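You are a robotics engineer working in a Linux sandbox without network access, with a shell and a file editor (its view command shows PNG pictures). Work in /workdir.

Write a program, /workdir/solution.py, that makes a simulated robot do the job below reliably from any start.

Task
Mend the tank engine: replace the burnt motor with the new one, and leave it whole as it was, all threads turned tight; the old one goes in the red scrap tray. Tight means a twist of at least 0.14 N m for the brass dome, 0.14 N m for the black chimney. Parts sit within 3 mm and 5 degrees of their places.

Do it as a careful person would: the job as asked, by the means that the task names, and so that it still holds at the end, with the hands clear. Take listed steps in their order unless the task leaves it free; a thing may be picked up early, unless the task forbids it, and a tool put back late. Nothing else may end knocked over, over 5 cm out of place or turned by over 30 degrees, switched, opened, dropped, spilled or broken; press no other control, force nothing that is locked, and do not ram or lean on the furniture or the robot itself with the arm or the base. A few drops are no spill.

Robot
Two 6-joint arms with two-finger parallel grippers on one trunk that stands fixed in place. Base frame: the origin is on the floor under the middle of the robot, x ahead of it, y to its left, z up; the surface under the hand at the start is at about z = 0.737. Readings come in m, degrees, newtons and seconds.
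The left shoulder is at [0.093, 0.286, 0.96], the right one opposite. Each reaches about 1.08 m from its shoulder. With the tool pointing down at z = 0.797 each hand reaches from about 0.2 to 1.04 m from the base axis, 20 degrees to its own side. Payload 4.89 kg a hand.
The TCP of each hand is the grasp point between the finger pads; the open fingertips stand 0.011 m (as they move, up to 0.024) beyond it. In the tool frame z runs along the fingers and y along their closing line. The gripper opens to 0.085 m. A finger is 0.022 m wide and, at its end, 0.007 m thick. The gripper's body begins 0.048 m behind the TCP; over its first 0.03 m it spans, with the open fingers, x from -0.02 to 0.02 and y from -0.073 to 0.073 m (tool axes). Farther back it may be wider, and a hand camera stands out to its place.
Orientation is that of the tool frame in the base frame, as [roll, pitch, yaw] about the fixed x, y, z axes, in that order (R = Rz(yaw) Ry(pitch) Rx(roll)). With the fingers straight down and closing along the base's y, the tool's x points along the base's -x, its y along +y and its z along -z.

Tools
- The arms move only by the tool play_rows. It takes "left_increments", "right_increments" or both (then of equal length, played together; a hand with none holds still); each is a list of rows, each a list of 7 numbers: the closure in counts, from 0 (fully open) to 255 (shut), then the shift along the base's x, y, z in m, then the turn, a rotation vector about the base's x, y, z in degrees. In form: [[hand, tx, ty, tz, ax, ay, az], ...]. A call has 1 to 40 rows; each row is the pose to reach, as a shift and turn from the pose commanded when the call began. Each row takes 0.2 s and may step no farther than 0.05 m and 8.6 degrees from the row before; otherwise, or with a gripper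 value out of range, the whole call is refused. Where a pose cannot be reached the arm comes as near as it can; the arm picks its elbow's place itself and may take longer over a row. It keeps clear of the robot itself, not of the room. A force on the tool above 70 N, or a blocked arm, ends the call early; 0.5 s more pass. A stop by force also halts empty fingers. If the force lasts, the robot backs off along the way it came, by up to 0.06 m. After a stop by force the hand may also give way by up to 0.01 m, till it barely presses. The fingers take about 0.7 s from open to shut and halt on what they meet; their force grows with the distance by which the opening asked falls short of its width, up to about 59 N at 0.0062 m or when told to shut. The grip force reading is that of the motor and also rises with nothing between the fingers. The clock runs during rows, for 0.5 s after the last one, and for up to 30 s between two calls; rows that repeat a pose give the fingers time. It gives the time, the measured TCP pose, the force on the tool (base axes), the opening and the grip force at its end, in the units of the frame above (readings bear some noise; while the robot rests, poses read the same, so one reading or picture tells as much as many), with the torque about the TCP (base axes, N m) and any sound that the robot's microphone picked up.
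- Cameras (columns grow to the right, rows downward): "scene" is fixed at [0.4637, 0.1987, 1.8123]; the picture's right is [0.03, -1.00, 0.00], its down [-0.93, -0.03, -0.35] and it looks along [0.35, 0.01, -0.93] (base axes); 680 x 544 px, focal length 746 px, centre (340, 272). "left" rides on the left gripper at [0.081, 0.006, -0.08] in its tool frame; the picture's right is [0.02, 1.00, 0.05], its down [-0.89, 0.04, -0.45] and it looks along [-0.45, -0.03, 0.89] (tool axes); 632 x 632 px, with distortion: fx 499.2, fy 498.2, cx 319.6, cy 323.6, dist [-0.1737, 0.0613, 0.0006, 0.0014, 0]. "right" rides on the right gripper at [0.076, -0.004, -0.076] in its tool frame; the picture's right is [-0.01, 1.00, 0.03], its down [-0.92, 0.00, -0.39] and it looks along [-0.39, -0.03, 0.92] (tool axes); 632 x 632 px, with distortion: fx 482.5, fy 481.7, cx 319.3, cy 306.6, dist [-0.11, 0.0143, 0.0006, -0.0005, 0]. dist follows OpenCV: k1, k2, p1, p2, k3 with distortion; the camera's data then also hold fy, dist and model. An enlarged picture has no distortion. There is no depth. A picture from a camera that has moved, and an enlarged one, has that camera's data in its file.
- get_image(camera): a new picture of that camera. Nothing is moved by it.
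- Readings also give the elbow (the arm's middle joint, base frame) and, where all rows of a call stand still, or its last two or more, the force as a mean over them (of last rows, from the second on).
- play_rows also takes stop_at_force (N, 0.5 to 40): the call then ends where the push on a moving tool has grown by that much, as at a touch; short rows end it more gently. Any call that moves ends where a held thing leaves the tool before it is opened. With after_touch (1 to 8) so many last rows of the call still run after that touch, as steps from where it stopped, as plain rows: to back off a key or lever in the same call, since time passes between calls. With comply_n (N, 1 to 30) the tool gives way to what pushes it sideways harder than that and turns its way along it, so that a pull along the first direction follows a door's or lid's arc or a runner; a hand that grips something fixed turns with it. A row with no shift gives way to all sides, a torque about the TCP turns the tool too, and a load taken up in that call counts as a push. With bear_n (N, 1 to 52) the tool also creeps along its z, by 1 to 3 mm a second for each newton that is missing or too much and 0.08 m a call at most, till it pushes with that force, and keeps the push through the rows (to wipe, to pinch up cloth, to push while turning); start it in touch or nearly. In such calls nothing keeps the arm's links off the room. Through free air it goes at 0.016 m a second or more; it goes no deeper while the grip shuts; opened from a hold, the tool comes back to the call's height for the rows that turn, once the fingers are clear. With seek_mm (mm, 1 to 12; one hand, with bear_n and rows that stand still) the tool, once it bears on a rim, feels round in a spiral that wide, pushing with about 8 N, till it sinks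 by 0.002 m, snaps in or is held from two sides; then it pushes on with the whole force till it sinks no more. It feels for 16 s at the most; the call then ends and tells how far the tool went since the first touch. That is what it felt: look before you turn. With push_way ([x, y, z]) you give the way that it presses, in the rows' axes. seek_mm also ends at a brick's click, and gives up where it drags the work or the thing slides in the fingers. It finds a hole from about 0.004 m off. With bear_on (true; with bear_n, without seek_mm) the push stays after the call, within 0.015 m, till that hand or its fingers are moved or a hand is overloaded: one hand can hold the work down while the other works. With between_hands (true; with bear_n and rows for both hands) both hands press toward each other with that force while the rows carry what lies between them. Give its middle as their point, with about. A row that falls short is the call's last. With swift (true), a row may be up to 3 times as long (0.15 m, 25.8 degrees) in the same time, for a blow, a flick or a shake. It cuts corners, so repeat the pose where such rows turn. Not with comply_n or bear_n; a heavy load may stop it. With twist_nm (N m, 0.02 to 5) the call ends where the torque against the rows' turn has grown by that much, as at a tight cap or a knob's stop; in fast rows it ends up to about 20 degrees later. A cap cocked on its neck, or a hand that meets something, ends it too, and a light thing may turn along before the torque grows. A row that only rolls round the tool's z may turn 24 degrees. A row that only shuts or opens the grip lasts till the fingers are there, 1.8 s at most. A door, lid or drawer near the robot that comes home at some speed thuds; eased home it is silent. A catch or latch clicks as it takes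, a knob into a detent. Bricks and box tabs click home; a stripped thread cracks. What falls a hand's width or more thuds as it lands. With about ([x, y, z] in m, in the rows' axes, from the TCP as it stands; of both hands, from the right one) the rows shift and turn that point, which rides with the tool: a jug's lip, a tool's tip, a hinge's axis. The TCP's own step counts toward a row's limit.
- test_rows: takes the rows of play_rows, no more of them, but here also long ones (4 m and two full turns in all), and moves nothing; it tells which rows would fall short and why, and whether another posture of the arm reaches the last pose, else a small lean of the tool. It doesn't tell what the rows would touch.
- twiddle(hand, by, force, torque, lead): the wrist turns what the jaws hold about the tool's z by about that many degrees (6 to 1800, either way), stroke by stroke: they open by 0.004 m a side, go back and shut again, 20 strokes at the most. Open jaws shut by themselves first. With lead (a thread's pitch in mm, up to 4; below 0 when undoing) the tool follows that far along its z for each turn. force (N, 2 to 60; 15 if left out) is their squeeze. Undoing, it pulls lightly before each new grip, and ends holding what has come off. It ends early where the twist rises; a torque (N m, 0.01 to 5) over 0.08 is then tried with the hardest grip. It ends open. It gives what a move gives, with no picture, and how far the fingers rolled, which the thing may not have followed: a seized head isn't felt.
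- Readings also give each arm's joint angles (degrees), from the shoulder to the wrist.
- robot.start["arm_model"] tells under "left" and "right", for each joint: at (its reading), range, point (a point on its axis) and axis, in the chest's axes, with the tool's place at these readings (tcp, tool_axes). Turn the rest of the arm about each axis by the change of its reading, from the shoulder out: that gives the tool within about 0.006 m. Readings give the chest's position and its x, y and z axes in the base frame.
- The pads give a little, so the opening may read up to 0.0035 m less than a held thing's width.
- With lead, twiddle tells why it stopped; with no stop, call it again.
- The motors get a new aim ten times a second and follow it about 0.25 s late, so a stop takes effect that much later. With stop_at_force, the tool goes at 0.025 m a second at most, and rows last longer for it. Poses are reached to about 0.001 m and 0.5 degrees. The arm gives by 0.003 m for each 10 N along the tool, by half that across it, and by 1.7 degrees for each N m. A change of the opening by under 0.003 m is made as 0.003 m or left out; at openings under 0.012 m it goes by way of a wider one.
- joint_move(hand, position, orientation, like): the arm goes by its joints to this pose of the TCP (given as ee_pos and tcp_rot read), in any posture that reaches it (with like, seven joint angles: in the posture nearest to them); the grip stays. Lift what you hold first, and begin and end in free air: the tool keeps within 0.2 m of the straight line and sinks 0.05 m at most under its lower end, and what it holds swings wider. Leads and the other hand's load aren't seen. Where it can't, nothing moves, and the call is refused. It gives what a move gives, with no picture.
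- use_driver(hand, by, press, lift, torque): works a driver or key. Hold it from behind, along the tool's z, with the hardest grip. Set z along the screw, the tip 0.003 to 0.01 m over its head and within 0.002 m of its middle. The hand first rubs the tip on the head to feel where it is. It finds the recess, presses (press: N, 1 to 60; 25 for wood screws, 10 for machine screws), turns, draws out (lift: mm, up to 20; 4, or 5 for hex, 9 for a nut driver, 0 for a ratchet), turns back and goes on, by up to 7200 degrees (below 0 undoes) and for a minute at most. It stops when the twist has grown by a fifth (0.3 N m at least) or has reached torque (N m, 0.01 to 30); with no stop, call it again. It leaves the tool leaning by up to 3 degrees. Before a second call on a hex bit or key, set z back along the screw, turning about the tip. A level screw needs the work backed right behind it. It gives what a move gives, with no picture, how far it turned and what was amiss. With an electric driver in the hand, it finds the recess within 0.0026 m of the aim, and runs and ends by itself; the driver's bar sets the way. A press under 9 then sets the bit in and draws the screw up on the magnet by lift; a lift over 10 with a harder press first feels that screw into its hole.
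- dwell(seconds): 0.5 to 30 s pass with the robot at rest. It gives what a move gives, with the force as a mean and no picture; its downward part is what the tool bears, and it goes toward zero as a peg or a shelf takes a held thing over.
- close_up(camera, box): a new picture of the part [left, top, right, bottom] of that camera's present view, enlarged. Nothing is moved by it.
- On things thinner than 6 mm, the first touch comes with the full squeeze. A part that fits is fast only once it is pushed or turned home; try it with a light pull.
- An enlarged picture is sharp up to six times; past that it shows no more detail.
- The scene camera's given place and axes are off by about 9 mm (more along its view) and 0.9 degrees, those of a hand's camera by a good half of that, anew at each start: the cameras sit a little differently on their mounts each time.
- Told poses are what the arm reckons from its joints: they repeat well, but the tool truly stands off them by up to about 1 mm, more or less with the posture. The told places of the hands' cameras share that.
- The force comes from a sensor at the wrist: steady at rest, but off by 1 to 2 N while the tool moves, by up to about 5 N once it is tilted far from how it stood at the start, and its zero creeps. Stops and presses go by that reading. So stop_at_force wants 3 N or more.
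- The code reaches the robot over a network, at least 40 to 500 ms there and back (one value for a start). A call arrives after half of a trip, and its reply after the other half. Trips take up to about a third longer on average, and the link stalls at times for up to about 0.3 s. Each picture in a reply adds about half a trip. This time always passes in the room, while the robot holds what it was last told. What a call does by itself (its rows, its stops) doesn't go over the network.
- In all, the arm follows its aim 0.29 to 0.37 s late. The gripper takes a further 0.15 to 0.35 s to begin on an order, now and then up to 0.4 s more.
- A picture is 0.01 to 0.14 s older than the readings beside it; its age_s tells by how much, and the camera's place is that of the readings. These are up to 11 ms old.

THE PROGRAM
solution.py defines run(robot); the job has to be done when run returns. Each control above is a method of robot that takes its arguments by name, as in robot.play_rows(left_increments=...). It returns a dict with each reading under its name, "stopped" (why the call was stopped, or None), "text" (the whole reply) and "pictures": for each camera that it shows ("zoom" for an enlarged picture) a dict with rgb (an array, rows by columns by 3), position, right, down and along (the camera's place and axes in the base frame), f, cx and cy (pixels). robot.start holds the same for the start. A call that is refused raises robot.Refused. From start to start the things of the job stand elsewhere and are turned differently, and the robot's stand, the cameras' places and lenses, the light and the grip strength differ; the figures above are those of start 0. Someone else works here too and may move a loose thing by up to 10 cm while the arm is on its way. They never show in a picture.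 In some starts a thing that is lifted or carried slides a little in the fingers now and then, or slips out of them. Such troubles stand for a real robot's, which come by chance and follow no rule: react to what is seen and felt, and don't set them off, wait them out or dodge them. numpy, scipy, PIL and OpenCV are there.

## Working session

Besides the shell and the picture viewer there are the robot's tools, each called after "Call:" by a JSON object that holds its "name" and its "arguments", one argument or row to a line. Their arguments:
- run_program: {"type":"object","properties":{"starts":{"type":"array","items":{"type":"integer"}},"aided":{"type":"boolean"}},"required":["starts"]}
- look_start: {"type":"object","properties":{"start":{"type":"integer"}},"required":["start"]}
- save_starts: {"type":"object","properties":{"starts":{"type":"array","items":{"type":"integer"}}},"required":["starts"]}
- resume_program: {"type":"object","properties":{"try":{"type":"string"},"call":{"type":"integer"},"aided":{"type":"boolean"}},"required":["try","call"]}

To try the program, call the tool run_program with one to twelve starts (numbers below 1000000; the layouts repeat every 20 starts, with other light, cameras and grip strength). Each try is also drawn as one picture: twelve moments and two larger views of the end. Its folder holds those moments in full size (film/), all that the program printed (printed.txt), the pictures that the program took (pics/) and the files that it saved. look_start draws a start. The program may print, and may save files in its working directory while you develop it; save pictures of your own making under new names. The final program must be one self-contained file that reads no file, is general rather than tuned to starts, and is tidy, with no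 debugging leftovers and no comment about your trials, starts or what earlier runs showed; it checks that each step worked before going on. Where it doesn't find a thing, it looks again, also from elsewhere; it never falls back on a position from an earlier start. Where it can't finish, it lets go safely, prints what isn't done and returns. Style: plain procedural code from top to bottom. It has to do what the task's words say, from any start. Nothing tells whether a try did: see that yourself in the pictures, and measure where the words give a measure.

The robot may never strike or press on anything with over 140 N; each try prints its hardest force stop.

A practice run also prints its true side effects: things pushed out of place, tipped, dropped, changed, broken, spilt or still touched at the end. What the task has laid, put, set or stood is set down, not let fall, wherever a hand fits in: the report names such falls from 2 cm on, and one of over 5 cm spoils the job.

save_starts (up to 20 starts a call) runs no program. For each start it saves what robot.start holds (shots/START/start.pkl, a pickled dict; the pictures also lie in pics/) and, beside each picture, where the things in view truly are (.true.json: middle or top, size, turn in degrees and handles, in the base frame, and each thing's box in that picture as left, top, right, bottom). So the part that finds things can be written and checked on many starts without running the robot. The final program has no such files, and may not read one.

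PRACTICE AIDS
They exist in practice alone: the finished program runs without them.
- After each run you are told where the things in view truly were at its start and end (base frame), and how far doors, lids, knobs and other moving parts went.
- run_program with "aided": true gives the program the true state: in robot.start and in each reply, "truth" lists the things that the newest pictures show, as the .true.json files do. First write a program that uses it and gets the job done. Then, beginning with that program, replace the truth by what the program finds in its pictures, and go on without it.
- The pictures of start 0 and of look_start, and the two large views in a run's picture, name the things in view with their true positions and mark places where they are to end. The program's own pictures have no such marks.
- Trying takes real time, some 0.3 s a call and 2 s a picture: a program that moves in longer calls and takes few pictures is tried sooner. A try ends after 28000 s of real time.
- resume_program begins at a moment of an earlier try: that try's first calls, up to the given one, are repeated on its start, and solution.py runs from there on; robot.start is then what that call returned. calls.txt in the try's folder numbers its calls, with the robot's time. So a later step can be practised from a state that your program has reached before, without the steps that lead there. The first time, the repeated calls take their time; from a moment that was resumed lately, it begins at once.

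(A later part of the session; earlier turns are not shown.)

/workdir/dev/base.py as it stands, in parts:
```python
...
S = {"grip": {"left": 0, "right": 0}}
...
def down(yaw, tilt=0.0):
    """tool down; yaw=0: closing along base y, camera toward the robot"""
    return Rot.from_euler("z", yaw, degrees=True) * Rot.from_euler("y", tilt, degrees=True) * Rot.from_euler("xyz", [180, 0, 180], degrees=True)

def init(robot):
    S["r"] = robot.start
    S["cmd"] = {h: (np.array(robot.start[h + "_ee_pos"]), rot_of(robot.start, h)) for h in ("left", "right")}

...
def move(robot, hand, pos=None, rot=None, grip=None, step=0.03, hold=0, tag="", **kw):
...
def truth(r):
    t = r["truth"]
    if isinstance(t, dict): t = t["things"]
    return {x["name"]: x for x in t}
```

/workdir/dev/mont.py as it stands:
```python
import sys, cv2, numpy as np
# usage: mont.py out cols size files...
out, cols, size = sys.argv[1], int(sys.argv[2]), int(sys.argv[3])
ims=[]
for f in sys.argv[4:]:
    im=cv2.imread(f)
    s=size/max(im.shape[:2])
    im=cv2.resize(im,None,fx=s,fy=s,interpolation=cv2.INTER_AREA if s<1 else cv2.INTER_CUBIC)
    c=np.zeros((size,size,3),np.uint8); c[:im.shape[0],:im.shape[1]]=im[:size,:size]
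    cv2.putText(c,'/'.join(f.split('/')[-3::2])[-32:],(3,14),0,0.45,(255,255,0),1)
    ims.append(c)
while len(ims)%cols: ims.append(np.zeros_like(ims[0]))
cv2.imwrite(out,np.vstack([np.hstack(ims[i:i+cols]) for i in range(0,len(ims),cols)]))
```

```bash
cd /workdir; cat >> dev/base.py <<'EOF'

def tr(robot, *names, cam="left"):
    r = robot.get_image(camera=cam)
    for n, x in truth(r).items():
        if not names or any(k in n for k in names): print("   ", n, x.get("centre"), x["size"], x["yaw"], x.get("tilt"), x.get("foot_top_z"))
    return truth(r)
def extra(r):
    print("   TEXT:", [l for l in r["text"].split("\n") if not l.startswith(("left", "right", "chest", "clock"))])
EOF
cat > dev/e3.py <<'EOF'
def wiggle(robot, H, u, v, name):
    for w, n in ((u, "across"), (v, "along")):
        for s in (1, -2, 1):
            rows = [[S["grip"][H], *map(float, w * 0.0005 * k * np.sign(s)), 0, 0, 0] for k in range(1, 6 * abs(s) + 1)]
            r = robot.play_rows(**{H + "_increments": rows + [rows[-1]] * 2}); S["r"] = r
            p = np.array(r[H + "_ee_pos"]); F = np.array(r[H + "_force"])
            print("   wiggle", n, s, "p %.4f F %.1f" % (p @ w, F @ w))
            if s == -2: tr(robot, name, "chassis")
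def run(robot):
    init(robot)
    H = "left"; yaw = 15
    b = np.array([0.815, 0.176, 0.828]); zb = 0.751
    u = Rot.from_euler("z", yaw, degrees=True).apply([1, 0, 0]); v = np.cross([0, 0, 1], u)
    move(robot, H, b + [0, 0, 0.11], down(yaw), grip=40)
    tr(robot)
    move(robot, H, b + [0, 0, 0.008], down(yaw), step=0.015)
    r = move(robot, H, grip=130, hold=3)
    wiggle(robot, H, u, v, "boiler")
    p = np.array(r[H + "_ee_pos"])
    move(robot, H, p + [0, 0, 0.02], step=0.004)
    wiggle(robot, H, u, v, "boiler")
    move(robot, H, p + [0, 0, 0.08], step=0.008)
    t = tr(robot)
    q = p - 0.2 * u; q[2] += 0.08
    move(robot, H, q, down(yaw))
    q[2] = 0.737 + (q[2] - t["saddle tank boiler"]["foot_top_z"][0]) + 0.008
    move(robot, H, q, down(yaw))
    q[2] -= 0.015
    r = move(robot, H, q, down(yaw), step=0.002, stop_at_force=5)
    move(robot, H, grip=40)
    move(robot, H, q + [0, 0, 0.16])
    tr(robot, "boiler")
    move(robot, H, b + [0, 0, 0.11], down(yaw))
    move(robot, H, b + [0, -0.008, 0.07], down(yaw))
    T = tr(robot)
    name = [n for n in T if "bar" in n or "strap" in n or "clamp" in n][0]
    c = np.array(T[name]["centre"])
    move(robot, H, c + [0, 0, 0.07], down(yaw), grip=130)
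    move(robot, H, c + [0, 0, 0.018], down(yaw), step=0.01)
    r = move(robot, H, grip=230, hold=3)
    tr(robot, name)
    p = np.array(r[H + "_ee_pos"])
    move(robot, H, p + [0, 0, 0.005], step=0.004)
    wiggle(robot, H, u, v, name)
    move(robot, H, p + [0, 0, 0.06], step=0.004)
    t = tr(robot, name)
    q = p + 0.085 * u; q[2] += 0.06
    move(robot, H, q, down(yaw))
    q[2] = zb + (q[2] - t[name]["foot_top_z"][0]) + 0.008
    move(robot, H, q, down(yaw))
    q[2] -= 0.015
    r = move(robot, H, q, down(yaw), step=0.002, stop_at_force=5)
    move(robot, H, grip=130)
    move(robot, H, q + [0, 0, 0.14])
    tr(robot, name)
    move(robot, H, b + [0, -0.008, 0.07], down(yaw), grip=0)
    T = tr(robot)
EOF
cat dev/base.py dev/e3.py > solution.py
```

```text
(no output)
```

Call:
{"name": "resume_program", "arguments": {
  "try": "003_start0",
  "call": 50,
  "aided": true
}}

```text
start 0: the program crashed; ended at 407 s after 32 calls; force stops 1, the hardest at 78 N; side effects: none; picture: runs/004_start0/film.png
truly, at the start (base frame, m): new motor middle [0.78, -0.102, 0.761], turned 21.0 degrees; saddle tank boiler middle [0.815, 0.176, 0.828], turned -75.0 degrees; brass dome middle [0.806, 0.209, 0.867], turned 55.0 degrees; black chimney middle [0.828, 0.126, 0.872], turned -75.0 degrees; engine scrap top [0.808, 0.504, 0.755], turned -125.0 degrees
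truly, at the end (base frame, m): new motor middle [0.783, -0.108, 0.761], turned 21.0 degrees; saddle tank boiler middle [0.819, 0.168, 0.828], turned -75.0 degrees; brass dome middle [0.724, 0.179, 0.763], turned -19.0 degrees; black chimney middle [0.745, 0.097, 0.769], turned 97.0 degrees; engine scrap top [0.811, 0.498, 0.755], turned -125.0 degrees; tank engine chassis middle [0.812, 0.193, 0.816], turned -75.0 degrees; engine project board middle [0.831, 0.199, 0.767], turned -75.0 degrees; engine leaflet middle [1.098, 0.248, 0.87], turned -75.0 degrees; red scrap tray middle [0.811, 0.498, 0.763], turned -125.0 degrees
 engine project board [0.831, 0.199, 0.767] [0.792, 0.297, 0.06] -75.0 0 [0.737, 0.797]
    engine leaflet [1.098, 0.248, 0.87] [0.42, 0.193, 0.265] -75.0 0 [0.737, 1.002]
    red scrap tray [0.811, 0.498, 0.763] [0.129, 0.099, 0.024] -125.0 0 [0.751, 0.775]
 t 395.8 pos [0.6219, 0.1304, 0.9542] rot [179.9, 0.1, -164.9] F [-0.3, 0.6, -0.9] M [-0.08, -0.02, -0.01] w 0.0429 gf 0.0 stop None
 t 397.0 pos [0.6221, 0.1304, 0.8987] rot [179.9, 0.0, -164.9] F [-0.7, -0.1, -0.2] M [-0.01, -0.09, 0.01] w 0.0429 gf 0.1 stop None
 t 399.4 pos [0.6221, 0.1304, 0.8826] rot [-179.8, -0.1, -165.2] F [-0.3, -0.4, -0.3] M [0.03, -0.03, 0.01] w 0.0429 gf 0.1 stop None
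 t 400.8 pos [0.6221, 0.1304, 0.8826] rot [-179.8, -0.1, -165.2] F [-0.5, 0.0, -0.3] M [-0.02, -0.06, 0.01] w 0.0717 gf 0.0 stop None
 t 402.8 pos [0.6221, 0.1312, 1.0434] rot [-179.8, 0.0, -165.2] F [-0.1, 0.2, -1.3] M [-0.05, 0.01, -0.04] w 0.0717 gf 0.1 stop None
    saddle tank boiler [0.819, 0.168, 0.828] [0.153, 0.051, 0.053] -75.0 0 [0.801, 0.855]
 t 405.3 pos [0.8149, 0.1758, 0.938] rot [-179.8, -0.2, -165.2] F [-0.3, -0.1, -0.3] M [0.01, -0.03, 0.01] w 0.0717 gf 0.0 stop None
 t 406.5 pos [0.8152, 0.1679, 0.8978] rot [179.7, 0.0, -164.7] F [-0.2, 0.2, -0.2] M [-0.04, -0.02, 0.0] w 0.0717 gf 0.0 stop None
    new motor [0.783, -0.108, 0.761] [0.051, 0.026, 0.021] 21.0 0 [0.751, 0.772]
    saddle tank boiler [0.819, 0.168, 0.828] [0.153, 0.051, 0.053] -75.0 0 [0.801, 0.855]
    brass dome [0.724, 0.179, 0.763] [0.027, 0.027, 0.024] -19.0 0 [0.751, 0.774]
    black chimney [0.745, 0.097, 0.769] [0.025, 0.025, 0.036] 97.0 0 [0.751, 0.786]
    engine scrap None [0.123, 0.093] -125.0 None None
    tank engine chassis [0.812, 0.193, 0.816] [0.233, 0.073, 0.117] -75.0 0 [0.758, 0.875]
    engine project board [0.831, 0.199, 0.767] [0.792, 0.297, 0.06] -75.0 0 [0.737, 0.797]
    engine leaflet [1.098, 0.248, 0.87] [0.42, 0.193, 0.265] -75.0 0 [0.737, 1.002]
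    red scrap tray [0.811, 0.498, 0.763] [0.129, 0.099, 0.024] -125.0 0 [0.751, 0.775]
Traceback (most recent call last):
  File "solution.py", line 83, in run
    name = [n for n in T if "bar" in n or "strap" in n or "clamp" in n][0]
           ~~~~~~~~~~~~~~~~~~~~~~~~~~~~~~~~~~~~~~~~~~~~~~~~~~~~~~~~~~~~^^^
IndexError: list index out of range
```

```bash
cd /workdir; grep -v -E "engine (scrap|leaf|proj)|new motor|tray|dome|chimney" runs/004_start0/printed.txt | head -32 | cut -c1-190; ls runs/004_start0/pics/*.png; python3 dev/mont.py tmp/a.png 3 450 $(ls runs/004_start0/pics/*left.png | head -6)
```

```text
 t 349.9 pos [0.8151, 0.1762, 0.9375] rot [-180.0, -0.1, -165.0] F [-0.4, -1.0, -0.9] M [0.12, -0.06, -0.02] w 0.0717 gf 0.0 stop None
    brass clamp bar [0.818, 0.167, 0.828] [0.109, 0.022, 0.012] -75.0 0 [0.822, 0.834]
    saddle tank boiler [0.815, 0.175, 0.828] [0.153, 0.051, 0.053] -75.0 0 [0.801, 0.855]
    tank engine chassis [0.808, 0.201, 0.816] [0.233, 0.073, 0.117] -75.0 0 [0.758, 0.875]
 t 352.9 pos [0.8156, 0.1751, 0.8685] rot [179.4, 0.4, -165.0] F [-11.6, -1.3, 59.8] M [0.49, 0.72, 0.26] w 0.0753 gf 29.1 stop None
 t 354.3 pos [0.8153, 0.1823, 0.8743] rot [179.6, -0.3, -164.7] F [-11.9, 15.2, 12.5] M [1.1, 0.41, 0.13] w 0.0564 gf 20.7 stop stopped in row 1 (left hand): the force on the tool passed its
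   wiggle across 1 p 0.8373 F -9.4
   wiggle across -2 p 0.8348 F 1.4
    saddle tank boiler [0.818, 0.171, 0.828] [0.153, 0.051, 0.053] -75.0 1 [0.8, 0.856]
    tank engine chassis [0.811, 0.196, 0.817] [0.233, 0.073, 0.117] -75.0 1 [0.756, 0.878]
   wiggle across 1 p 0.8352 F -7.5
   wiggle along 1 p -0.0318 F 13.2
   wiggle along -2 p -0.0358 F 18.4
    saddle tank boiler [0.82, 0.168, 0.828] [0.153, 0.051, 0.053] -75.0 1 [0.8, 0.856]
    tank engine chassis [0.813, 0.193, 0.817] [0.233, 0.073, 0.117] -75.0 1 [0.756, 0.878]
   wiggle along 1 p -0.0352 F 12.8
 t 373.1 pos [0.8152, 0.1807, 0.8829] rot [179.7, 0.2, -164.8] F [-2.3, 6.4, -7.2] M [0.04, 0.0, -0.01] w 0.0399 gf 3.0 stop None
   wiggle across 1 p 0.8361 F -1.4
   wiggle across -2 p 0.8320 F 2.1
    saddle tank boiler [0.818, 0.166, 0.829] [0.153, 0.051, 0.053] -75.0 3 [0.798, 0.859]
    tank engine chassis [0.811, 0.192, 0.818] [0.233, 0.073, 0.117] -75.0 3 [0.754, 0.882]
   wiggle across 1 p 0.8340 F -1.0
   wiggle along 1 p -0.0363 F -0.2
   wiggle along -2 p -0.0418 F 0.7
    saddle tank boiler [0.819, 0.168, 0.828] [0.153, 0.051, 0.053] -75.0 0 [0.801, 0.855]
    tank engine chassis [0.812, 0.193, 0.816] [0.233, 0.073, 0.117] -75.0 0 [0.758, 0.875]
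   wiggle along 1 p -0.0394 F 0.3
 t 393.5 pos [0.8149, 0.1825, 0.9547] rot [-180.0, 0.4, -164.9] F [-0.3, -0.3, -1.6] M [0.04, -0.01, -0.01] w 0.0429 gf 0.1 stop None
    brass clamp bar [0.821, 0.16, 0.828] [0.109, 0.022, 0.012] -75.0 0 [0.822, 0.834]
    saddle tank boiler [0.819, 0.168, 0.828] [0.153, 0.051, 0.053] -75.0 0 [0.801, 0.855]
    tank engine chassis [0.812, 0.193, 0.816] [0.233, 0.073, 0.117] -75.0 0 [0.758, 0.875]
 t 395.8 pos [0.6219, 0.1304, 0.9542] rot [179.9, 0.1, -164.9] F [-0.3, 0.6, -0.9] M [-0.08, -0.02, -0.01] w 0.0429 gf 0.0 stop None
runs/004_start0/pics/064_left.png
runs/004_start0/pics/066_left.png
runs/004_start0/pics/072_left.png
runs/004_start0/pics/076_left.png
runs/004_start0/pics/082_left.png
runs/004_start0/pics/086_left.png
runs/004_start0/pics/090_left.png
runs/004_start0/pics/096_left.png
runs/004_start0/pics/099_left.png
```

View /workdir/tmp/a.png

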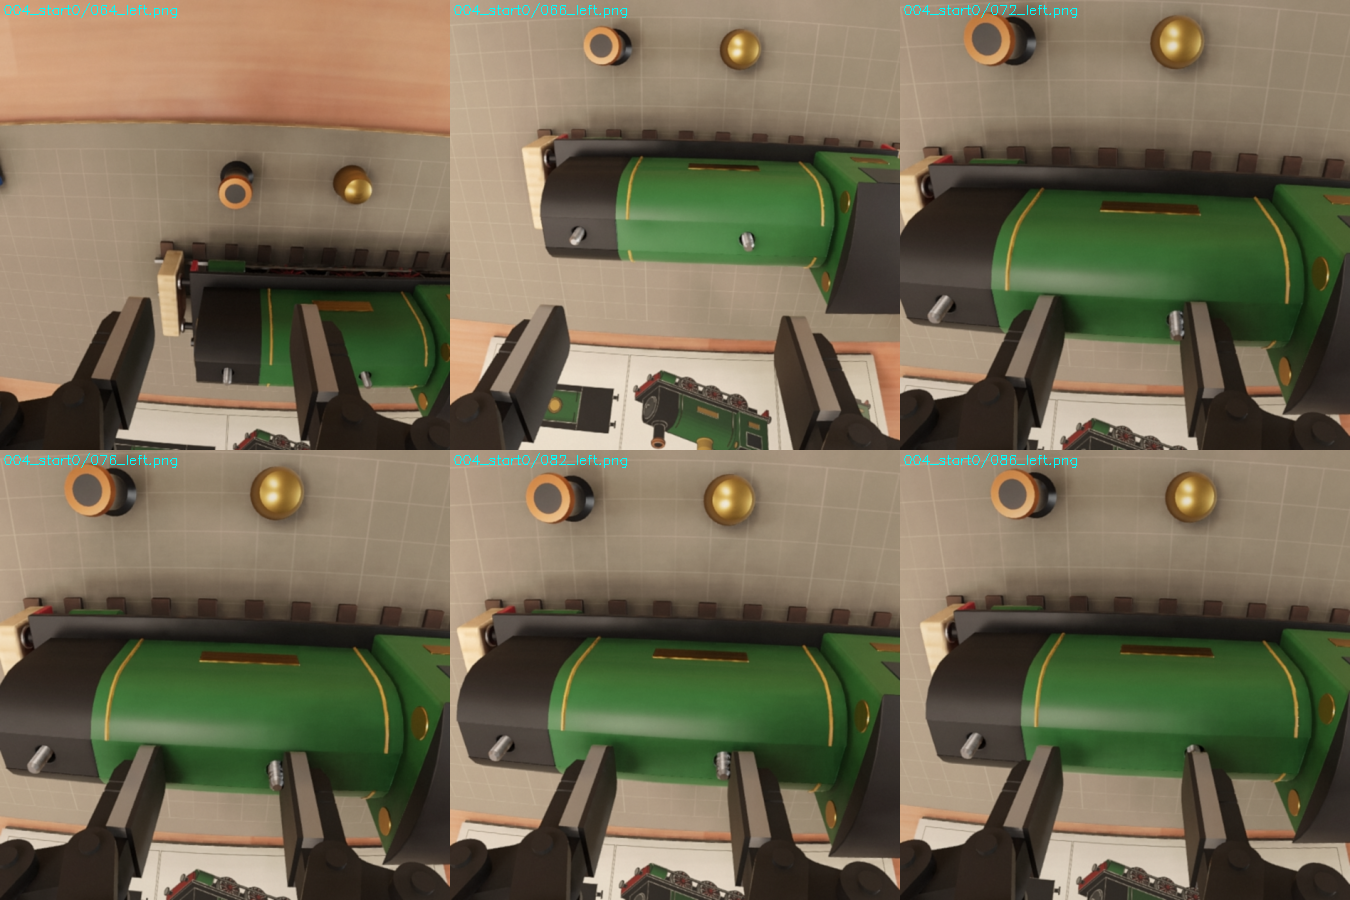

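```bash
cd /workdir; sed -i 's/down(yaw)/down(yaw + 90)/g; s/b + \[0, 0, 0.008\]/b + [0, 0, 0.012]/' dev/e3.py; cat dev/base.py dev/e3.py > solution.py
```

```text
(no output)
```

Call:
{"name": "resume_program", "arguments": {
  "try": "003_start0",
  "call": 50,
  "aided": true
}}

```text
start 0: the program ran to its end; ended at 448 s after 55 calls; force stops 0; side effects: none; picture: runs/005_start0/film.png
truly, at the start (base frame, m): new motor middle [0.78, -0.102, 0.761], turned 21.0 degrees; saddle tank boiler middle [0.815, 0.176, 0.828], turned -75.0 degrees; brass dome middle [0.806, 0.209, 0.867], turned 55.0 degrees; black chimney middle [0.828, 0.126, 0.872], turned -75.0 degrees; engine scrap top [0.808, 0.504, 0.755], turned -125.0 degrees
truly, at the end (base frame, m): new motor middle [0.78, -0.102, 0.761], turned 21.0 degrees; brass clamp bar middle [0.9, 0.19, 0.757], turned -75.0 degrees; saddle tank boiler middle [0.623, 0.123, 0.764], turned -75.0 degrees; brass dome middle [0.72, 0.185, 0.763], turned -19.0 degrees; black chimney middle [0.741, 0.103, 0.769], turned 97.0 degrees; burnt motor middle [0.817, 0.171, 0.812], turned -75.0 degrees; engine scrap top [0.808, 0.504, 0.755], turned -125.0 degrees; tank engine chassis middle [0.808, 0.201, 0.816], turned -75.0 degrees; engine project board middle [0.827, 0.206, 0.767], turned -75.0 degrees; engine leaflet middle [1.098, 0.248, 0.87], turned -75.0 degrees; red scrap tray middle [0.808, 0.504, 0.763], turned -125.0 degrees
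 0.117] -75.0 0 [0.758, 0.875]
   wiggle across 1 p 0.8335 F -0.7
   wiggle along 1 p -0.0481 F -5.9
   wiggle along -2 p -0.0523 F 2.5
    brass clamp bar [0.819, 0.166, 0.833] [0.109, 0.022, 0.012] -75.0 0 [0.827, 0.839]
    tank engine chassis [0.809, 0.2, 0.816] [0.233, 0.073, 0.117] -75.0 0 [0.758, 0.875]
   wiggle along 1 p -0.0503 F -1.8
 t 436.5 pos [0.8171, 0.1677, 0.9058] rot [179.6, 0.0, -75.2] F [-0.9, 0.4, -4.0] M [-0.09, -0.1, -0.02] w 0.0216 gf 58.3 stop None
    brass clamp bar [0.817, 0.168, 0.888] [0.109, 0.022, 0.012] -75.0 0 [0.883, 0.894]
 t 438.1 pos [0.899, 0.1901, 0.9059] rot [-179.9, -0.1, -74.7] F [-0.5, 0.2, -3.3] M [-0.04, -0.08, -0.01] w 0.0216 gf 58.5 stop None
 t 439.8 pos [0.8998, 0.1901, 0.7815] rot [-179.9, -0.1, -75.2] F [-0.4, 0.8, -2.2] M [-0.12, -0.05, 0.0] w 0.0216 gf 58.7 stop None
 t 442.0 pos [0.8998, 0.1895, 0.7746] rot [-180.0, -0.1, -75.2] F [0.4, 0.4, -1.9] M [-0.07, 0.03, 0.03] w 0.0216 gf 58.9 stop stopped in row 8 (left hand): the force on the tool changed by as much as was asked; the commanded pose now lies on the row's line, as far along as the tool got
 t 443.6 pos [0.9013, 0.1897, 0.7757] rot [179.9, -0.1, -74.7] F [4.1, 0.5, 0.0] M [0.01, 0.12, -0.02] w 0.0417 gf 0.0 stop None
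 t 445.3 pos [0.8981, 0.1895, 0.9048] rot [180.0, -0.1, -74.7] F [-0.1, 0.0, -1.3] M [0.0, 0.01, -0.03] w 0.042 gf 0.1 stop None
    brass clamp bar [0.9, 0.19, 0.757] [0.109, 0.022, 0.012] -75.0 0 [0.751, 0.763]
 t 447.6 pos [0.8151, 0.1676, 0.8983] rot [-179.9, 0.4, -75.0] F [0.5, 0.3, -1.3] M [-0.04, 0.08, 0.0] w 0.0852 gf 0.1 stop None
    new motor [0.78, -0.102, 0.761] [0.051, 0.026, 0.021] 21.0 0 [0.751, 0.772]
    brass clamp bar [0.9, 0.19, 0.757] [0.109, 0.022, 0.012] -75.0 0 [0.751, 0.763]
    saddle tank boiler [0.623, 0.123, 0.764] [0.153, 0.051, 0.053] -75.0 0 [0.737, 0.79]
    brass dome [0.72, 0.185, 0.763] [0.027, 0.027, 0.024] -19.0 0 [0.751, 0.774]
    black chimney [0.741, 0.103, 0.769] [0.025, 0.025, 0.036] 97.0 0 [0.751, 0.786]
    burnt motor [0.817, 0.171, 0.812] [0.051, 0.026, 0.021] -75.0 0 [0.801, 0.822]
    engine scrap None [0.123, 0.093] -125.0 None None
    tank engine chassis [0.808, 0.201, 0.816] [0.233, 0.073, 0.117] -75.0 0 [0.758, 0.875]
    engine project board [0.827, 0.206, 0.767] [0.792, 0.297, 0.06] -75.0 0 [0.737, 0.797]
    engine leaflet [1.098, 0.248, 0.87] [0.42, 0.193, 0.265] -75.0 0 [0.737, 1.002]
    red scrap tray [0.808, 0.504, 0.763] [0.129, 0.099, 0.024] -125.0 0 [0.751, 0.775]
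```

```bash
cd /workdir; R=$(ls -d runs/* | tail -1); grep -v -E "engine (scrap|leaf|proj)|new motor|tray|dome|chimney" $R/printed.txt | head -60 | cut -c1-150; python3 dev/mont.py tmp/a.png 4 450 $(ls $R/pics/*left.png | tail -12)
```

```text
 t 351.8 pos [0.8153, 0.1763, 0.9375] rot [179.9, -0.1, -75.3] F [-0.6, -0.6, -0.6] M [0.05, -0.1, 0.0] w 0.0717 gf 0.1 stop None
    brass clamp bar [0.818, 0.167, 0.828] [0.109, 0.022, 0.012] -75.0 0 [0.822, 0.834]
    saddle tank boiler [0.815, 0.175, 0.828] [0.153, 0.051, 0.053] -75.0 0 [0.801, 0.855]
    tank engine chassis [0.808, 0.201, 0.816] [0.233, 0.073, 0.117] -75.0 0 [0.758, 0.875]
 t 354.1 pos [0.8149, 0.1762, 0.8404] rot [-179.9, 0.2, -75.0] F [-0.1, -0.2, -0.4] M [0.01, 0.0, 0.0] w 0.0717 gf 0.0 stop None
 t 356.3 pos [0.815, 0.1763, 0.8403] rot [-179.9, 0.2, -75.0] F [0.1, -0.4, -0.5] M [0.0, -0.01, 0.01] w 0.0516 gf 54.0 stop None
   wiggle across 1 p 0.8337 F -5.9
   wiggle across -2 p 0.8312 F 4.3
    saddle tank boiler [0.814, 0.175, 0.828] [0.153, 0.051, 0.053] -75.0 0 [0.801, 0.855]
    tank engine chassis [0.808, 0.2, 0.816] [0.233, 0.073, 0.117] -75.0 0 [0.758, 0.875]
   wiggle across 1 p 0.8323 F -1.3
   wiggle along 1 p -0.0394 F -3.2
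   wiggle along -2 p -0.0421 F 5.5
    saddle tank boiler [0.816, 0.174, 0.828] [0.153, 0.051, 0.053] -75.0 0 [0.801, 0.855]
    tank engine chassis [0.809, 0.2, 0.816] [0.233, 0.073, 0.117] -75.0 0 [0.758, 0.875]
   wiggle along 1 p -0.0410 F -0.6
 t 375.6 pos [0.815, 0.176, 0.8601] rot [-179.8, 0.2, -75.0] F [0.0, 0.4, -3.6] M [-0.06, 0.01, -0.02] w 0.0516 gf 54.1 stop None
   wiggle across 1 p 0.8365 F -0.5
   wiggle across -2 p 0.8305 F 0.3
    saddle tank boiler [0.813, 0.175, 0.848] [0.153, 0.051, 0.053] -75.0 0 [0.821, 0.875]
    tank engine chassis [0.809, 0.2, 0.816] [0.233, 0.073, 0.117] -75.0 0 [0.758, 0.875]
   wiggle across 1 p 0.8331 F 0.1
   wiggle along 1 p -0.0386 F -2.8
   wiggle along -2 p -0.0435 F 0.1
    saddle tank boiler [0.816, 0.173, 0.848] [0.153, 0.051, 0.053] -75.0 0 [0.821, 0.875]
    tank engine chassis [0.808, 0.202, 0.816] [0.233, 0.073, 0.117] -75.0 0 [0.758, 0.875]
   wiggle along 1 p -0.0405 F -0.1
 t 395.0 pos [0.815, 0.1764, 0.9199] rot [-179.9, 0.2, -75.0] F [-0.1, -0.4, -3.0] M [0.06, 0.0, 0.0] w 0.0516 gf 53.8 stop None
    brass clamp bar [0.818, 0.168, 0.828] [0.109, 0.022, 0.012] -75.0 0 [0.822, 0.834]
    saddle tank boiler [0.816, 0.175, 0.908] [0.153, 0.051, 0.053] -75.0 0 [0.881, 0.934]
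    tank engine chassis [0.808, 0.202, 0.816] [0.233, 0.073, 0.117] -75.0 0 [0.758, 0.875]
 t 397.4 pos [0.6222, 0.1248, 0.9204] rot [-179.8, 0.2, -75.0] F [0.0, 0.1, -3.1] M [0.0, 0.02, 0.0] w 0.0516 gf 53.8 stop None
 t 399.2 pos [0.6212, 0.1241, 0.7844] rot [180.0, -0.3, -75.0] F [-0.3, 0.0, -2.6] M [0.0, -0.04, 0.02] w 0.0516 gf 54.4 stop None
 t 401.3 pos [0.6219, 0.1241, 0.7762] rot [-179.9, 0.2, -74.9] F [-0.4, -0.2, -2.3] M [0.01, -0.03, 0.01] w 0.0516 gf 53.9 stop stopped in row 8 (left
 t 402.9 pos [0.6221, 0.1242, 0.7762] rot [-179.9, 0.2, -74.9] F [-0.4, 0.0, -0.4] M [-0.01, -0.05, 0.01] w 0.0717 gf 0.0 stop None
 t 404.9 pos [0.6213, 0.1248, 0.9289] rot [-179.9, 0.2, -74.9] F [-0.3, -0.2, -1.1] M [0.0, -0.02, -0.02] w 0.0717 gf 0.0 stop None
    saddle tank boiler [0.623, 0.123, 0.764] [0.153, 0.051, 0.053] -75.0 0 [0.737, 0.79]
 t 407.2 pos [0.815, 0.1759, 0.9381] rot [179.6, -0.2, -74.9] F [-0.9, 0.3, -0.8] M [-0.09, -0.12, -0.01] w 0.0717 gf 0.1 stop None
 t 408.4 pos [0.8157, 0.1677, 0.8983] rot [-179.8, 0.2, -74.9] F [-0.9, 0.1, 0.2] M [-0.03, -0.09, 0.02] w 0.0717 gf 0.0 stop None
    brass clamp bar [0.818, 0.168, 0.828] [0.109, 0.022, 0.012] -75.0 0 [0.822, 0.834]
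    saddle tank boiler [0.623, 0.123, 0.764] [0.153, 0.051, 0.053] -75.0 0 [0.737, 0.79]
    burnt motor [0.816, 0.172, 0.812] [0.051, 0.026, 0.021] -75.0 0 [0.801, 0.822]
    tank engine chassis [0.808, 0.202, 0.816] [0.233, 0.073, 0.117] -75.0 0 [0.758, 0.875]
 t 410.3 pos [0.8176, 0.1686, 0.898] rot [-179.8, -0.1, -75.2] F [-0.6, 0.2, -0.8] M [-0.06, -0.08, 0.02] w 0.0417 gf 0.0 stop None
 t 412.3 pos [0.8176, 0.1676, 0.8456] rot [179.6, 0.0, -75.2] F [-0.2, 0.0, -0.6] M [0.0, -0.02, 0.03] w 0.0417 gf 0.0 stop None
 t 414.5 pos [0.8175, 0.1677, 0.8456] rot [179.6, 0.0, -75.2] F [-0.9, -0.6, -0.3] M [0.01, -0.09, 0.01] w 0.0219 gf 58.6 stop None
    brass clamp bar [0.818, 0.168, 0.828] [0.109, 0.022, 0.012] -75.0 0 [0.822, 0.834]
 t 415.9 pos [0.8184, 0.1674, 0.8501] rot [179.6, 0.0, -75.2] F [-1.3, 0.2, -3.5] M [-0.09, -0.08, 0.04] w 0.0219 gf 58.3 stop None
   wiggle across 1 p 0.8353 F -3.8
   wiggle across -2 p 0.8313 F 1.2
    brass clamp bar [0.816, 0.168, 0.833] [0.109, 0.022, 0.012] -75.0 0 [0.827, 0.839]
    tank engine chassis [0.808, 0.201, 0.816] [0.233, 0.073, 0.117] -75.0 0 [0.758, 0.875]
   wiggle across 1 p 0.8335 F -0.7
   wiggle along 1 p -0.0481 F -5.9
   wiggle along -2 p -0.0523 F 2.5
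    brass clamp bar [0.819, 0.166, 0.833] [0.109, 0.022, 0.012] -75.0 0 [0.827, 0.839]
    tank engine chassis [0.809, 0.2, 0.816] [0.233, 0.073, 0.117] -75.0 0 [0.758, 0.875]
   wiggle along 1 p -0.0503 F -1.8
 t 436.5 pos [0.8171, 0.1677, 0.9058] rot [179.6, 0.0, -75.2] F [-0.9, 0.4, -4.0] M [-0.09, -0.1, -0.02] w 0.0216 gf 58.3 stop None
    brass clamp bar [0.817, 0.168, 0.888] [0.109, 0.022, 0.012] -75.0 0 [0.883, 0.894]
```

View /workdir/tmp/a.png

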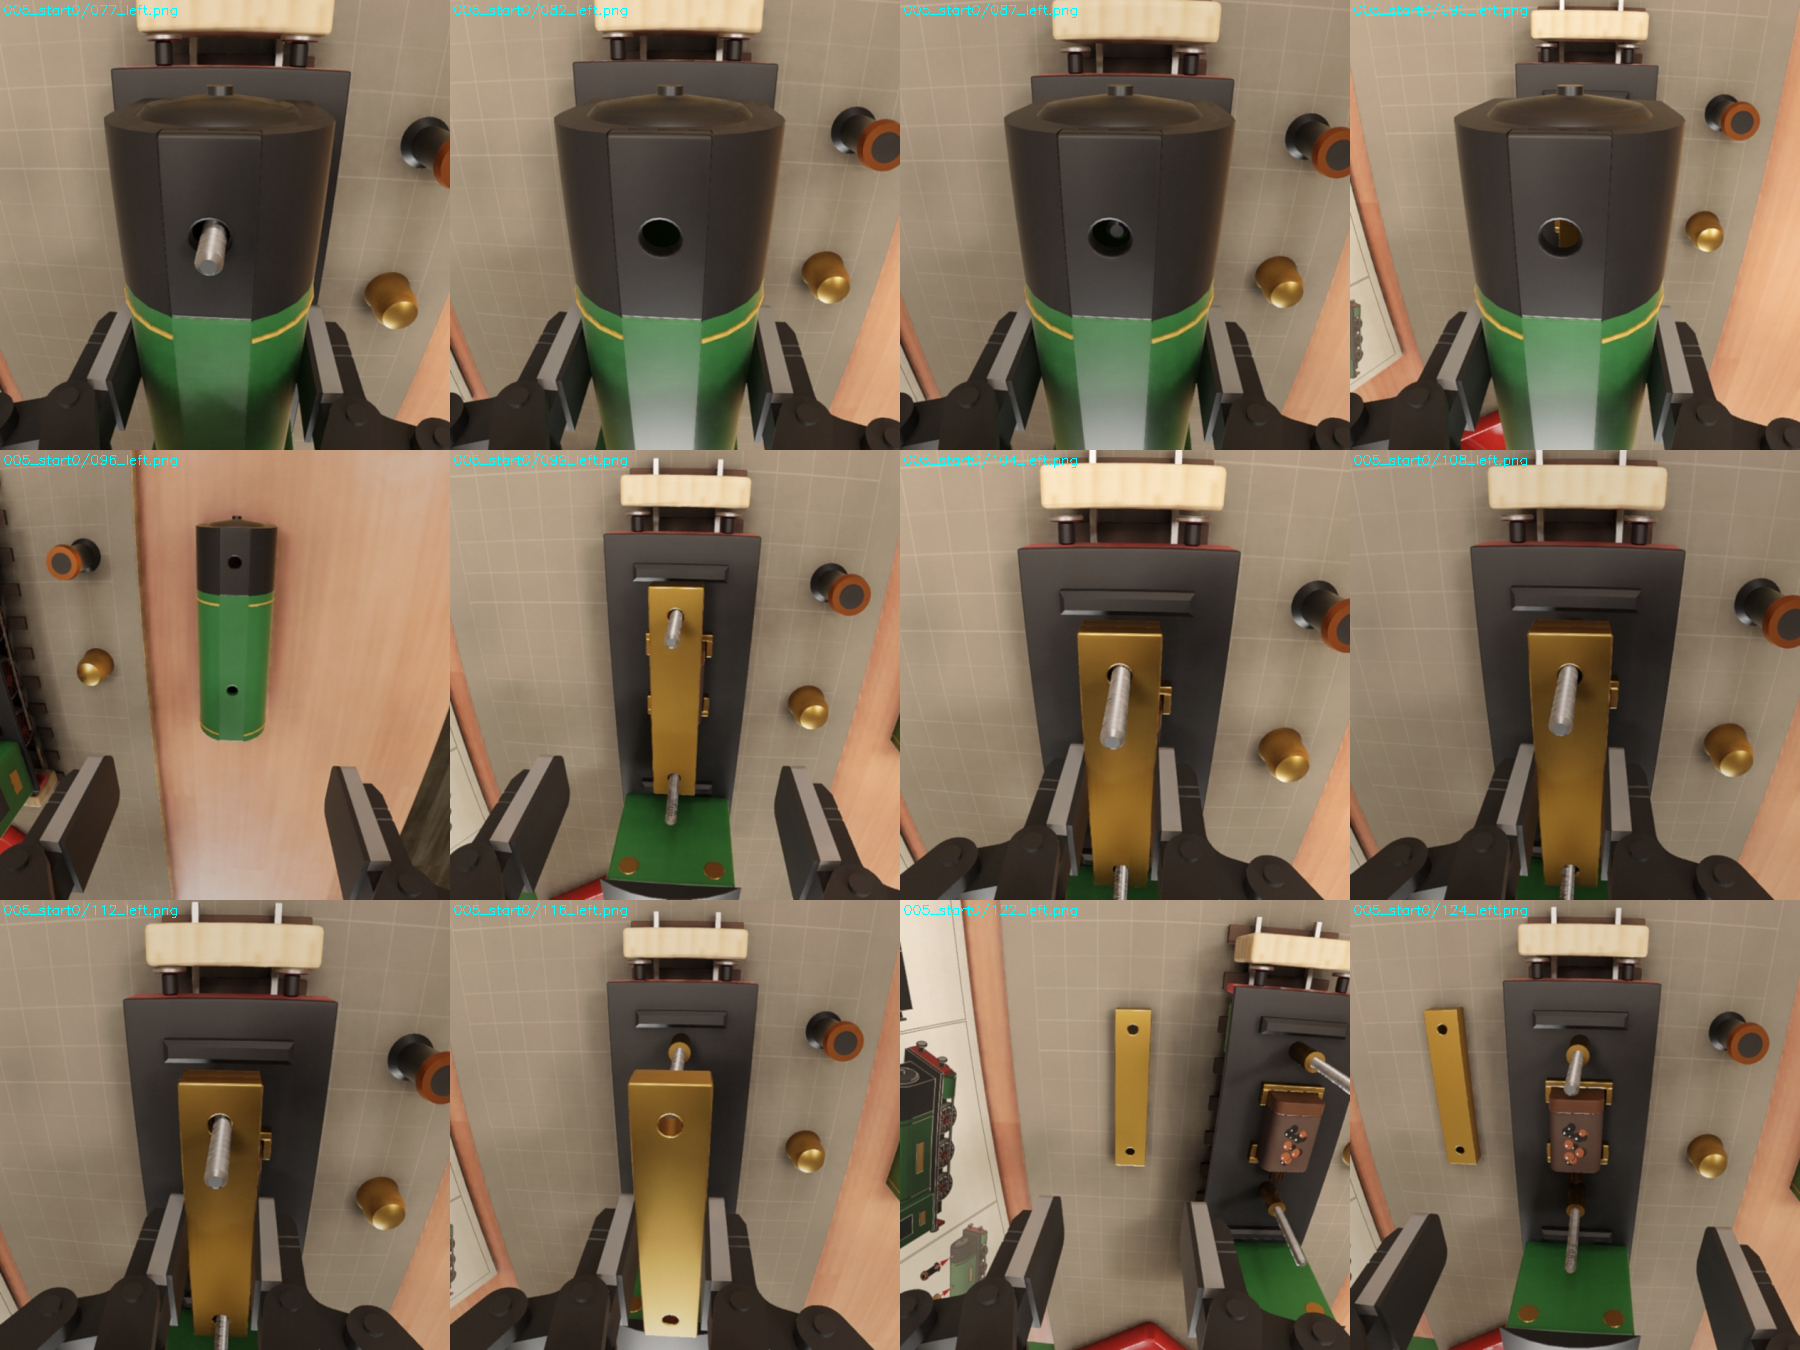

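```bash
cd /workdir; cat >> dev/base.py <<'EOF'

def proj(pic, P):
    d = np.atleast_2d(P) - pic["position"]
    z = d @ pic["along"]; x = d @ pic["right"] / z; y = d @ pic["down"] / z
    if "dist" in pic:
        k1, k2, p1, p2, k3 = pic["dist"]; r2 = x * x + y * y
        g = 1 + k1 * r2 + k2 * r2 ** 2 + k3 * r2 ** 3
        x, y = x * g + 2 * p1 * x * y + p2 * (r2 + 2 * x * x), y * g + p1 * (r2 + 2 * y * y) + 2 * p2 * x * y
    return np.c_[pic["cx"] + pic["f"] * x, pic["cy"] + pic.get("fy", pic["f"]) * y]

def zoom_at(robot, cam, P, half):
    pic = robot.get_image(camera=cam)["pictures"][cam]
    c = proj(pic, P)[0]; h = half * pic["f"] / np.linalg.norm(P - pic["position"])
    H, W = pic["rgb"].shape[:2]
    return robot.close_up(camera=cam, box=[int(max(0, c[0] - h)), int(max(0, c[1] - h)), int(min(W, c[0] + h)), int(min(H, c[1] + h))])
EOF
cat > dev/e4.py <<'EOF'
def run(robot):
    init(robot)
    H = "left"; yaw = 15
    u = Rot.from_euler("z", yaw, degrees=True).apply([1, 0, 0]); v = np.cross([0, 0, 1], u)
    m = np.array([0.817, 0.171, 0.812]) - 0.0055 * v
    zoom_at(robot, H, m, 0.05)
    move(robot, H, m + [0, 0, 0.07], down(yaw + 90), grip=120)
    move(robot, H, m + [0, 0, 0.021], down(yaw + 90), step=0.008, stop_at_force=6)
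    move(robot, H, grip=200, hold=3)
    tr(robot, "motor")
    move(robot, H, m + [0, 0, 0.10], down(yaw + 90), step=0.008)
    tr(robot, "motor")
    g = np.array([0.808, 0.504, 0.755])
    move(robot, H, g + [0, 0, 0.16], down(yaw + 90))
    move(robot, H, g + [0, 0, 0.04], down(yaw + 90))
    move(robot, H, g + [0, 0, 0.02], down(yaw + 90), step=0.002, stop_at_force=4)
    move(robot, H, grip=130)
    move(robot, H, g + [0, 0, 0.16], down(yaw + 90), grip=100)
    tr(robot, "motor")
    move(robot, H, m + [0, 0, 0.1], down(yaw + 90), grip=0)
    move(robot, H, m + [0, 0, 0.08] + 0.04 * v, down(yaw + 90), grip=0)
    zoom_at(robot, H, m, 0.06)
    move(robot, H, m + [0, 0, 0.1], down(yaw))
    move(robot, H, m + [0, 0, 0.075] - 0.05 * u, down(yaw, -30))
    zoom_at(robot, H, m + [0, 0, 0.02], 0.06)
    n = np.array([0.78, -0.102, 0.761]); a = Rot.from_euler("z", 21, degrees=True).apply([1, 0, 0]); n = n + 0.0055 * a
    move(robot, "right", n + [0, 0, 0.07] - 0.04 * np.cross([0, 0, 1], a), down(21 + 90, -30))
    zoom_at(robot, "right", n, 0.04)
    move(robot, "right", n + [0, 0, 0.07] - 0.04 * a, down(21, -30))
    zoom_at(robot, "right", n, 0.04)
    move(robot, "right", [0.5, -0.35, 1.0], down(0))
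    move(robot, H, m + [0, 0, 0.11], down(yaw + 90))
    rows = [[0, *map(float, n + [0, 0, 0.12] - m - [0, 0, 0.11]), 0, 0, 96.0]]
    for k in (20,):
        rr = [[0] + [x * (i + 1) / k for x in rows[0][1:]] for i in range(k)]
        r = robot.test_rows(left_increments=rr); print({a: b for a, b in r.items() if a != "truth"})
        rr = [[0] + [x * (i + 1) / k * 1.4 for x in rows[0][1:]] for i in range(k)]
        r = robot.test_rows(left_increments=rr); print({a: b for a, b in r.items() if a != "truth"})
    r = move(robot, H, n + [0, 0, 0.12], down(21 + 180)); print(r["text"])
    zoom_at(robot, H, n, 0.04)
    move(robot, H, n + [0, 0, 0.06], down(21 + 180), grip=100)
    move(robot, H, n + [0, 0, 0.021], down(21 + 180), step=0.008, stop_at_force=6)
    move(robot, H, grip=200, hold=3)
    tr(robot, "motor")
    move(robot, H, n + [0, 0, 0.15], down(21 + 180))
    move(robot, H, m + [0, 0, 0.1], down(yaw + 90))
    move(robot, H, m + [0, 0, 0.035], down(yaw + 90), step=0.01)
    tr(robot, "motor")
    move(robot, H, m + [0, 0, 0.015], down(yaw + 90), step=0.002, stop_at_force=4)
    tr(robot, "motor")
    p = np.array(S["r"][H + "_ee_pos"])
    move(robot, H, p + [0, 0, 0.001])
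    wiggle(robot, H, u, v, "new motor")
    move(robot, H, p)
    move(robot, H, grip=130)
    move(robot, H, m + [0, 0, 0.09], down(yaw + 90))
    zoom_at(robot, H, m, 0.05)
EOF
sed -n '1,9p' dev/e3.py | head -8 > tmp/w.py; cat dev/base.py tmp/w.py dev/e4.py > solution.py; tail -2 runs/005_start0/calls.txt
```

```text
104 447.6 s play_rows
105 447.7 s get_image
```

Call:
{"name": "resume_program", "arguments": {
  "try": "005_start0",
  "call": 105,
  "aided": true
}}

```text
start 0: the program ran to its end; ended at 533 s after 59 calls; force stops 0; side effects: none; picture: runs/006_start0/film.png
truly, at the start (base frame, m): new motor middle [0.78, -0.102, 0.761], turned 21.0 degrees; saddle tank boiler middle [0.815, 0.176, 0.828], turned -75.0 degrees; brass dome middle [0.806, 0.209, 0.867], turned 55.0 degrees; black chimney middle [0.828, 0.126, 0.872], turned -75.0 degrees; engine scrap top [0.808, 0.504, 0.755], turned -125.0 degrees
truly, at the end (base frame, m): new motor middle [0.78, -0.102, 0.761], turned 21.0 degrees; brass clamp bar middle [0.9, 0.19, 0.757], turned -75.0 degrees; saddle tank boiler middle [0.623, 0.123, 0.764], turned -75.0 degrees; brass dome middle [0.72, 0.185, 0.763], turned -19.0 degrees; black chimney middle [0.741, 0.103, 0.769], turned 97.0 degrees; burnt motor middle [0.808, 0.51, 0.765], turned -75.0 degrees; engine scrap top [0.808, 0.504, 0.755], turned -125.0 degrees; tank engine chassis middle [0.808, 0.199, 0.816], turned -75.0 degrees; engine project board middle [0.827, 0.206, 0.767], turned -75.0 degrees; engine leaflet middle [1.098, 0.248, 0.87], turned -75.0 degrees; red scrap tray middle [0.808, 0.504, 0.763], turned -125.0 degrees
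joint angles: [-8.5, -5.5, 0.0, 116.7, 111.3, 89.9, -8.5]
right_elbow: [0.0201, -0.4069, 1.383]
left joints allow a turn about the tool's z of: [350.0, 0.0]
chest position: [-0.0, -0.0001, 0.96]
chest axes: [[1.0, -0.0001, 0.0], [0.0001, 1.0, 0.0], [0.0, 0.0, 1.0]]
 t 498.8 pos [0.8004, 0.0233, 0.8997] rot [179.7, -0.1, -23.8] F [0.3, 0.7, -0.8] M [-0.12, 0.06, 0.01] w 0.0525 gf 0.1 stop None
 t 499.8 pos [0.8002, 0.0222, 0.8975] rot [179.7, -0.1, -23.8] F [-0.6, -0.2, -0.5] M [0.0, -0.06, 0.02] w 0.0525 gf 0.1 stop None
 t 502.2 pos [0.8002, 0.0222, 0.8975] rot [179.7, -0.1, -23.8] F [-0.2, 0.0, -0.6] M [-0.04, -0.01, 0.02] w 0.0183 gf 0.1 stop None
    new motor [0.78, -0.102, 0.761] [0.051, 0.026, 0.021] 21.0 0 [0.751, 0.772]
 t 503.3 pos [0.8002, 0.0222, 0.8975] rot [179.7, -0.1, -23.8] F [-0.3, 0.4, -0.5] M [-0.08, -0.03, 0.01] w 0.0183 gf 0.1 stop None
 t 505.7 pos [0.8187, 0.1656, 0.9127] rot [179.8, 0.1, -74.9] F [0.0, -0.6, -0.8] M [0.07, 0.0, 0.0] w 0.0183 gf 0.1 stop None
 t 507.9 pos [0.8184, 0.1656, 0.8466] rot [179.8, 0.2, -74.8] F [-0.2, 0.1, -0.1] M [-0.03, -0.01, 0.03] w 0.0183 gf 0.0 stop None
    new motor [0.78, -0.102, 0.761] [0.051, 0.026, 0.021] 21.0 0 [0.751, 0.772]
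 t 510.8 pos [0.8186, 0.1655, 0.8272] rot [-179.8, -0.5, -74.8] F [-0.2, 0.2, -0.7] M [-0.05, -0.02, 0.02] w 0.0183 gf 0.0 stop None
    new motor [0.78, -0.102, 0.761] [0.051, 0.026, 0.021] 21.0 0 [0.751, 0.772]
 t 512.0 pos [0.8185, 0.1657, 0.8283] rot [-179.8, -0.5, -74.8] F [-0.2, 0.0, -0.7] M [-0.02, -0.01, 0.02] w 0.0183 gf 0.1 stop None
   wiggle across 1 p 0.8368 F 0.0
   wiggle across -2 p 0.8309 F -0.3
    new motor [0.78, -0.102, 0.761] [0.051, 0.026, 0.021] 21.0 0 [0.751, 0.772]
    tank engine chassis [0.808, 0.201, 0.816] [0.233, 0.073, 0.117] -75.0 0 [0.758, 0.875]
   wiggle across 1 p 0.8335 F -1.0
   wiggle along 1 p -0.0493 F -1.7
   wiggle along -2 p -0.0534 F 3.9
    new motor [0.78, -0.102, 0.761] [0.051, 0.026, 0.021] 21.0 0 [0.751, 0.772]
    tank engine chassis [0.808, 0.2, 0.816] [0.233, 0.073, 0.117] -75.0 0 [0.758, 0.875]
   wiggle along 1 p -0.0518 F 0.6
 t 530.1 pos [0.8189, 0.1653, 0.8268] rot [-179.8, -0.4, -75.3] F [-0.3, 0.3, -0.1] M [-0.04, -0.03, 0.01] w 0.0183 gf 0.1 stop None
 t 531.8 pos [0.8189, 0.1653, 0.8268] rot [-179.8, -0.4, -75.3] F [-0.6, 0.1, -0.1] M [-0.02, -0.07, 0.02] w 0.0411 gf 0.0 stop None
 t 533.1 pos [0.818, 0.1661, 0.9023] rot [-179.8, 0.1, -74.8] F [-0.2, 0.1, -0.9] M [-0.03, 0.0, -0.03] w 0.0411 gf 0.0 stop None
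```

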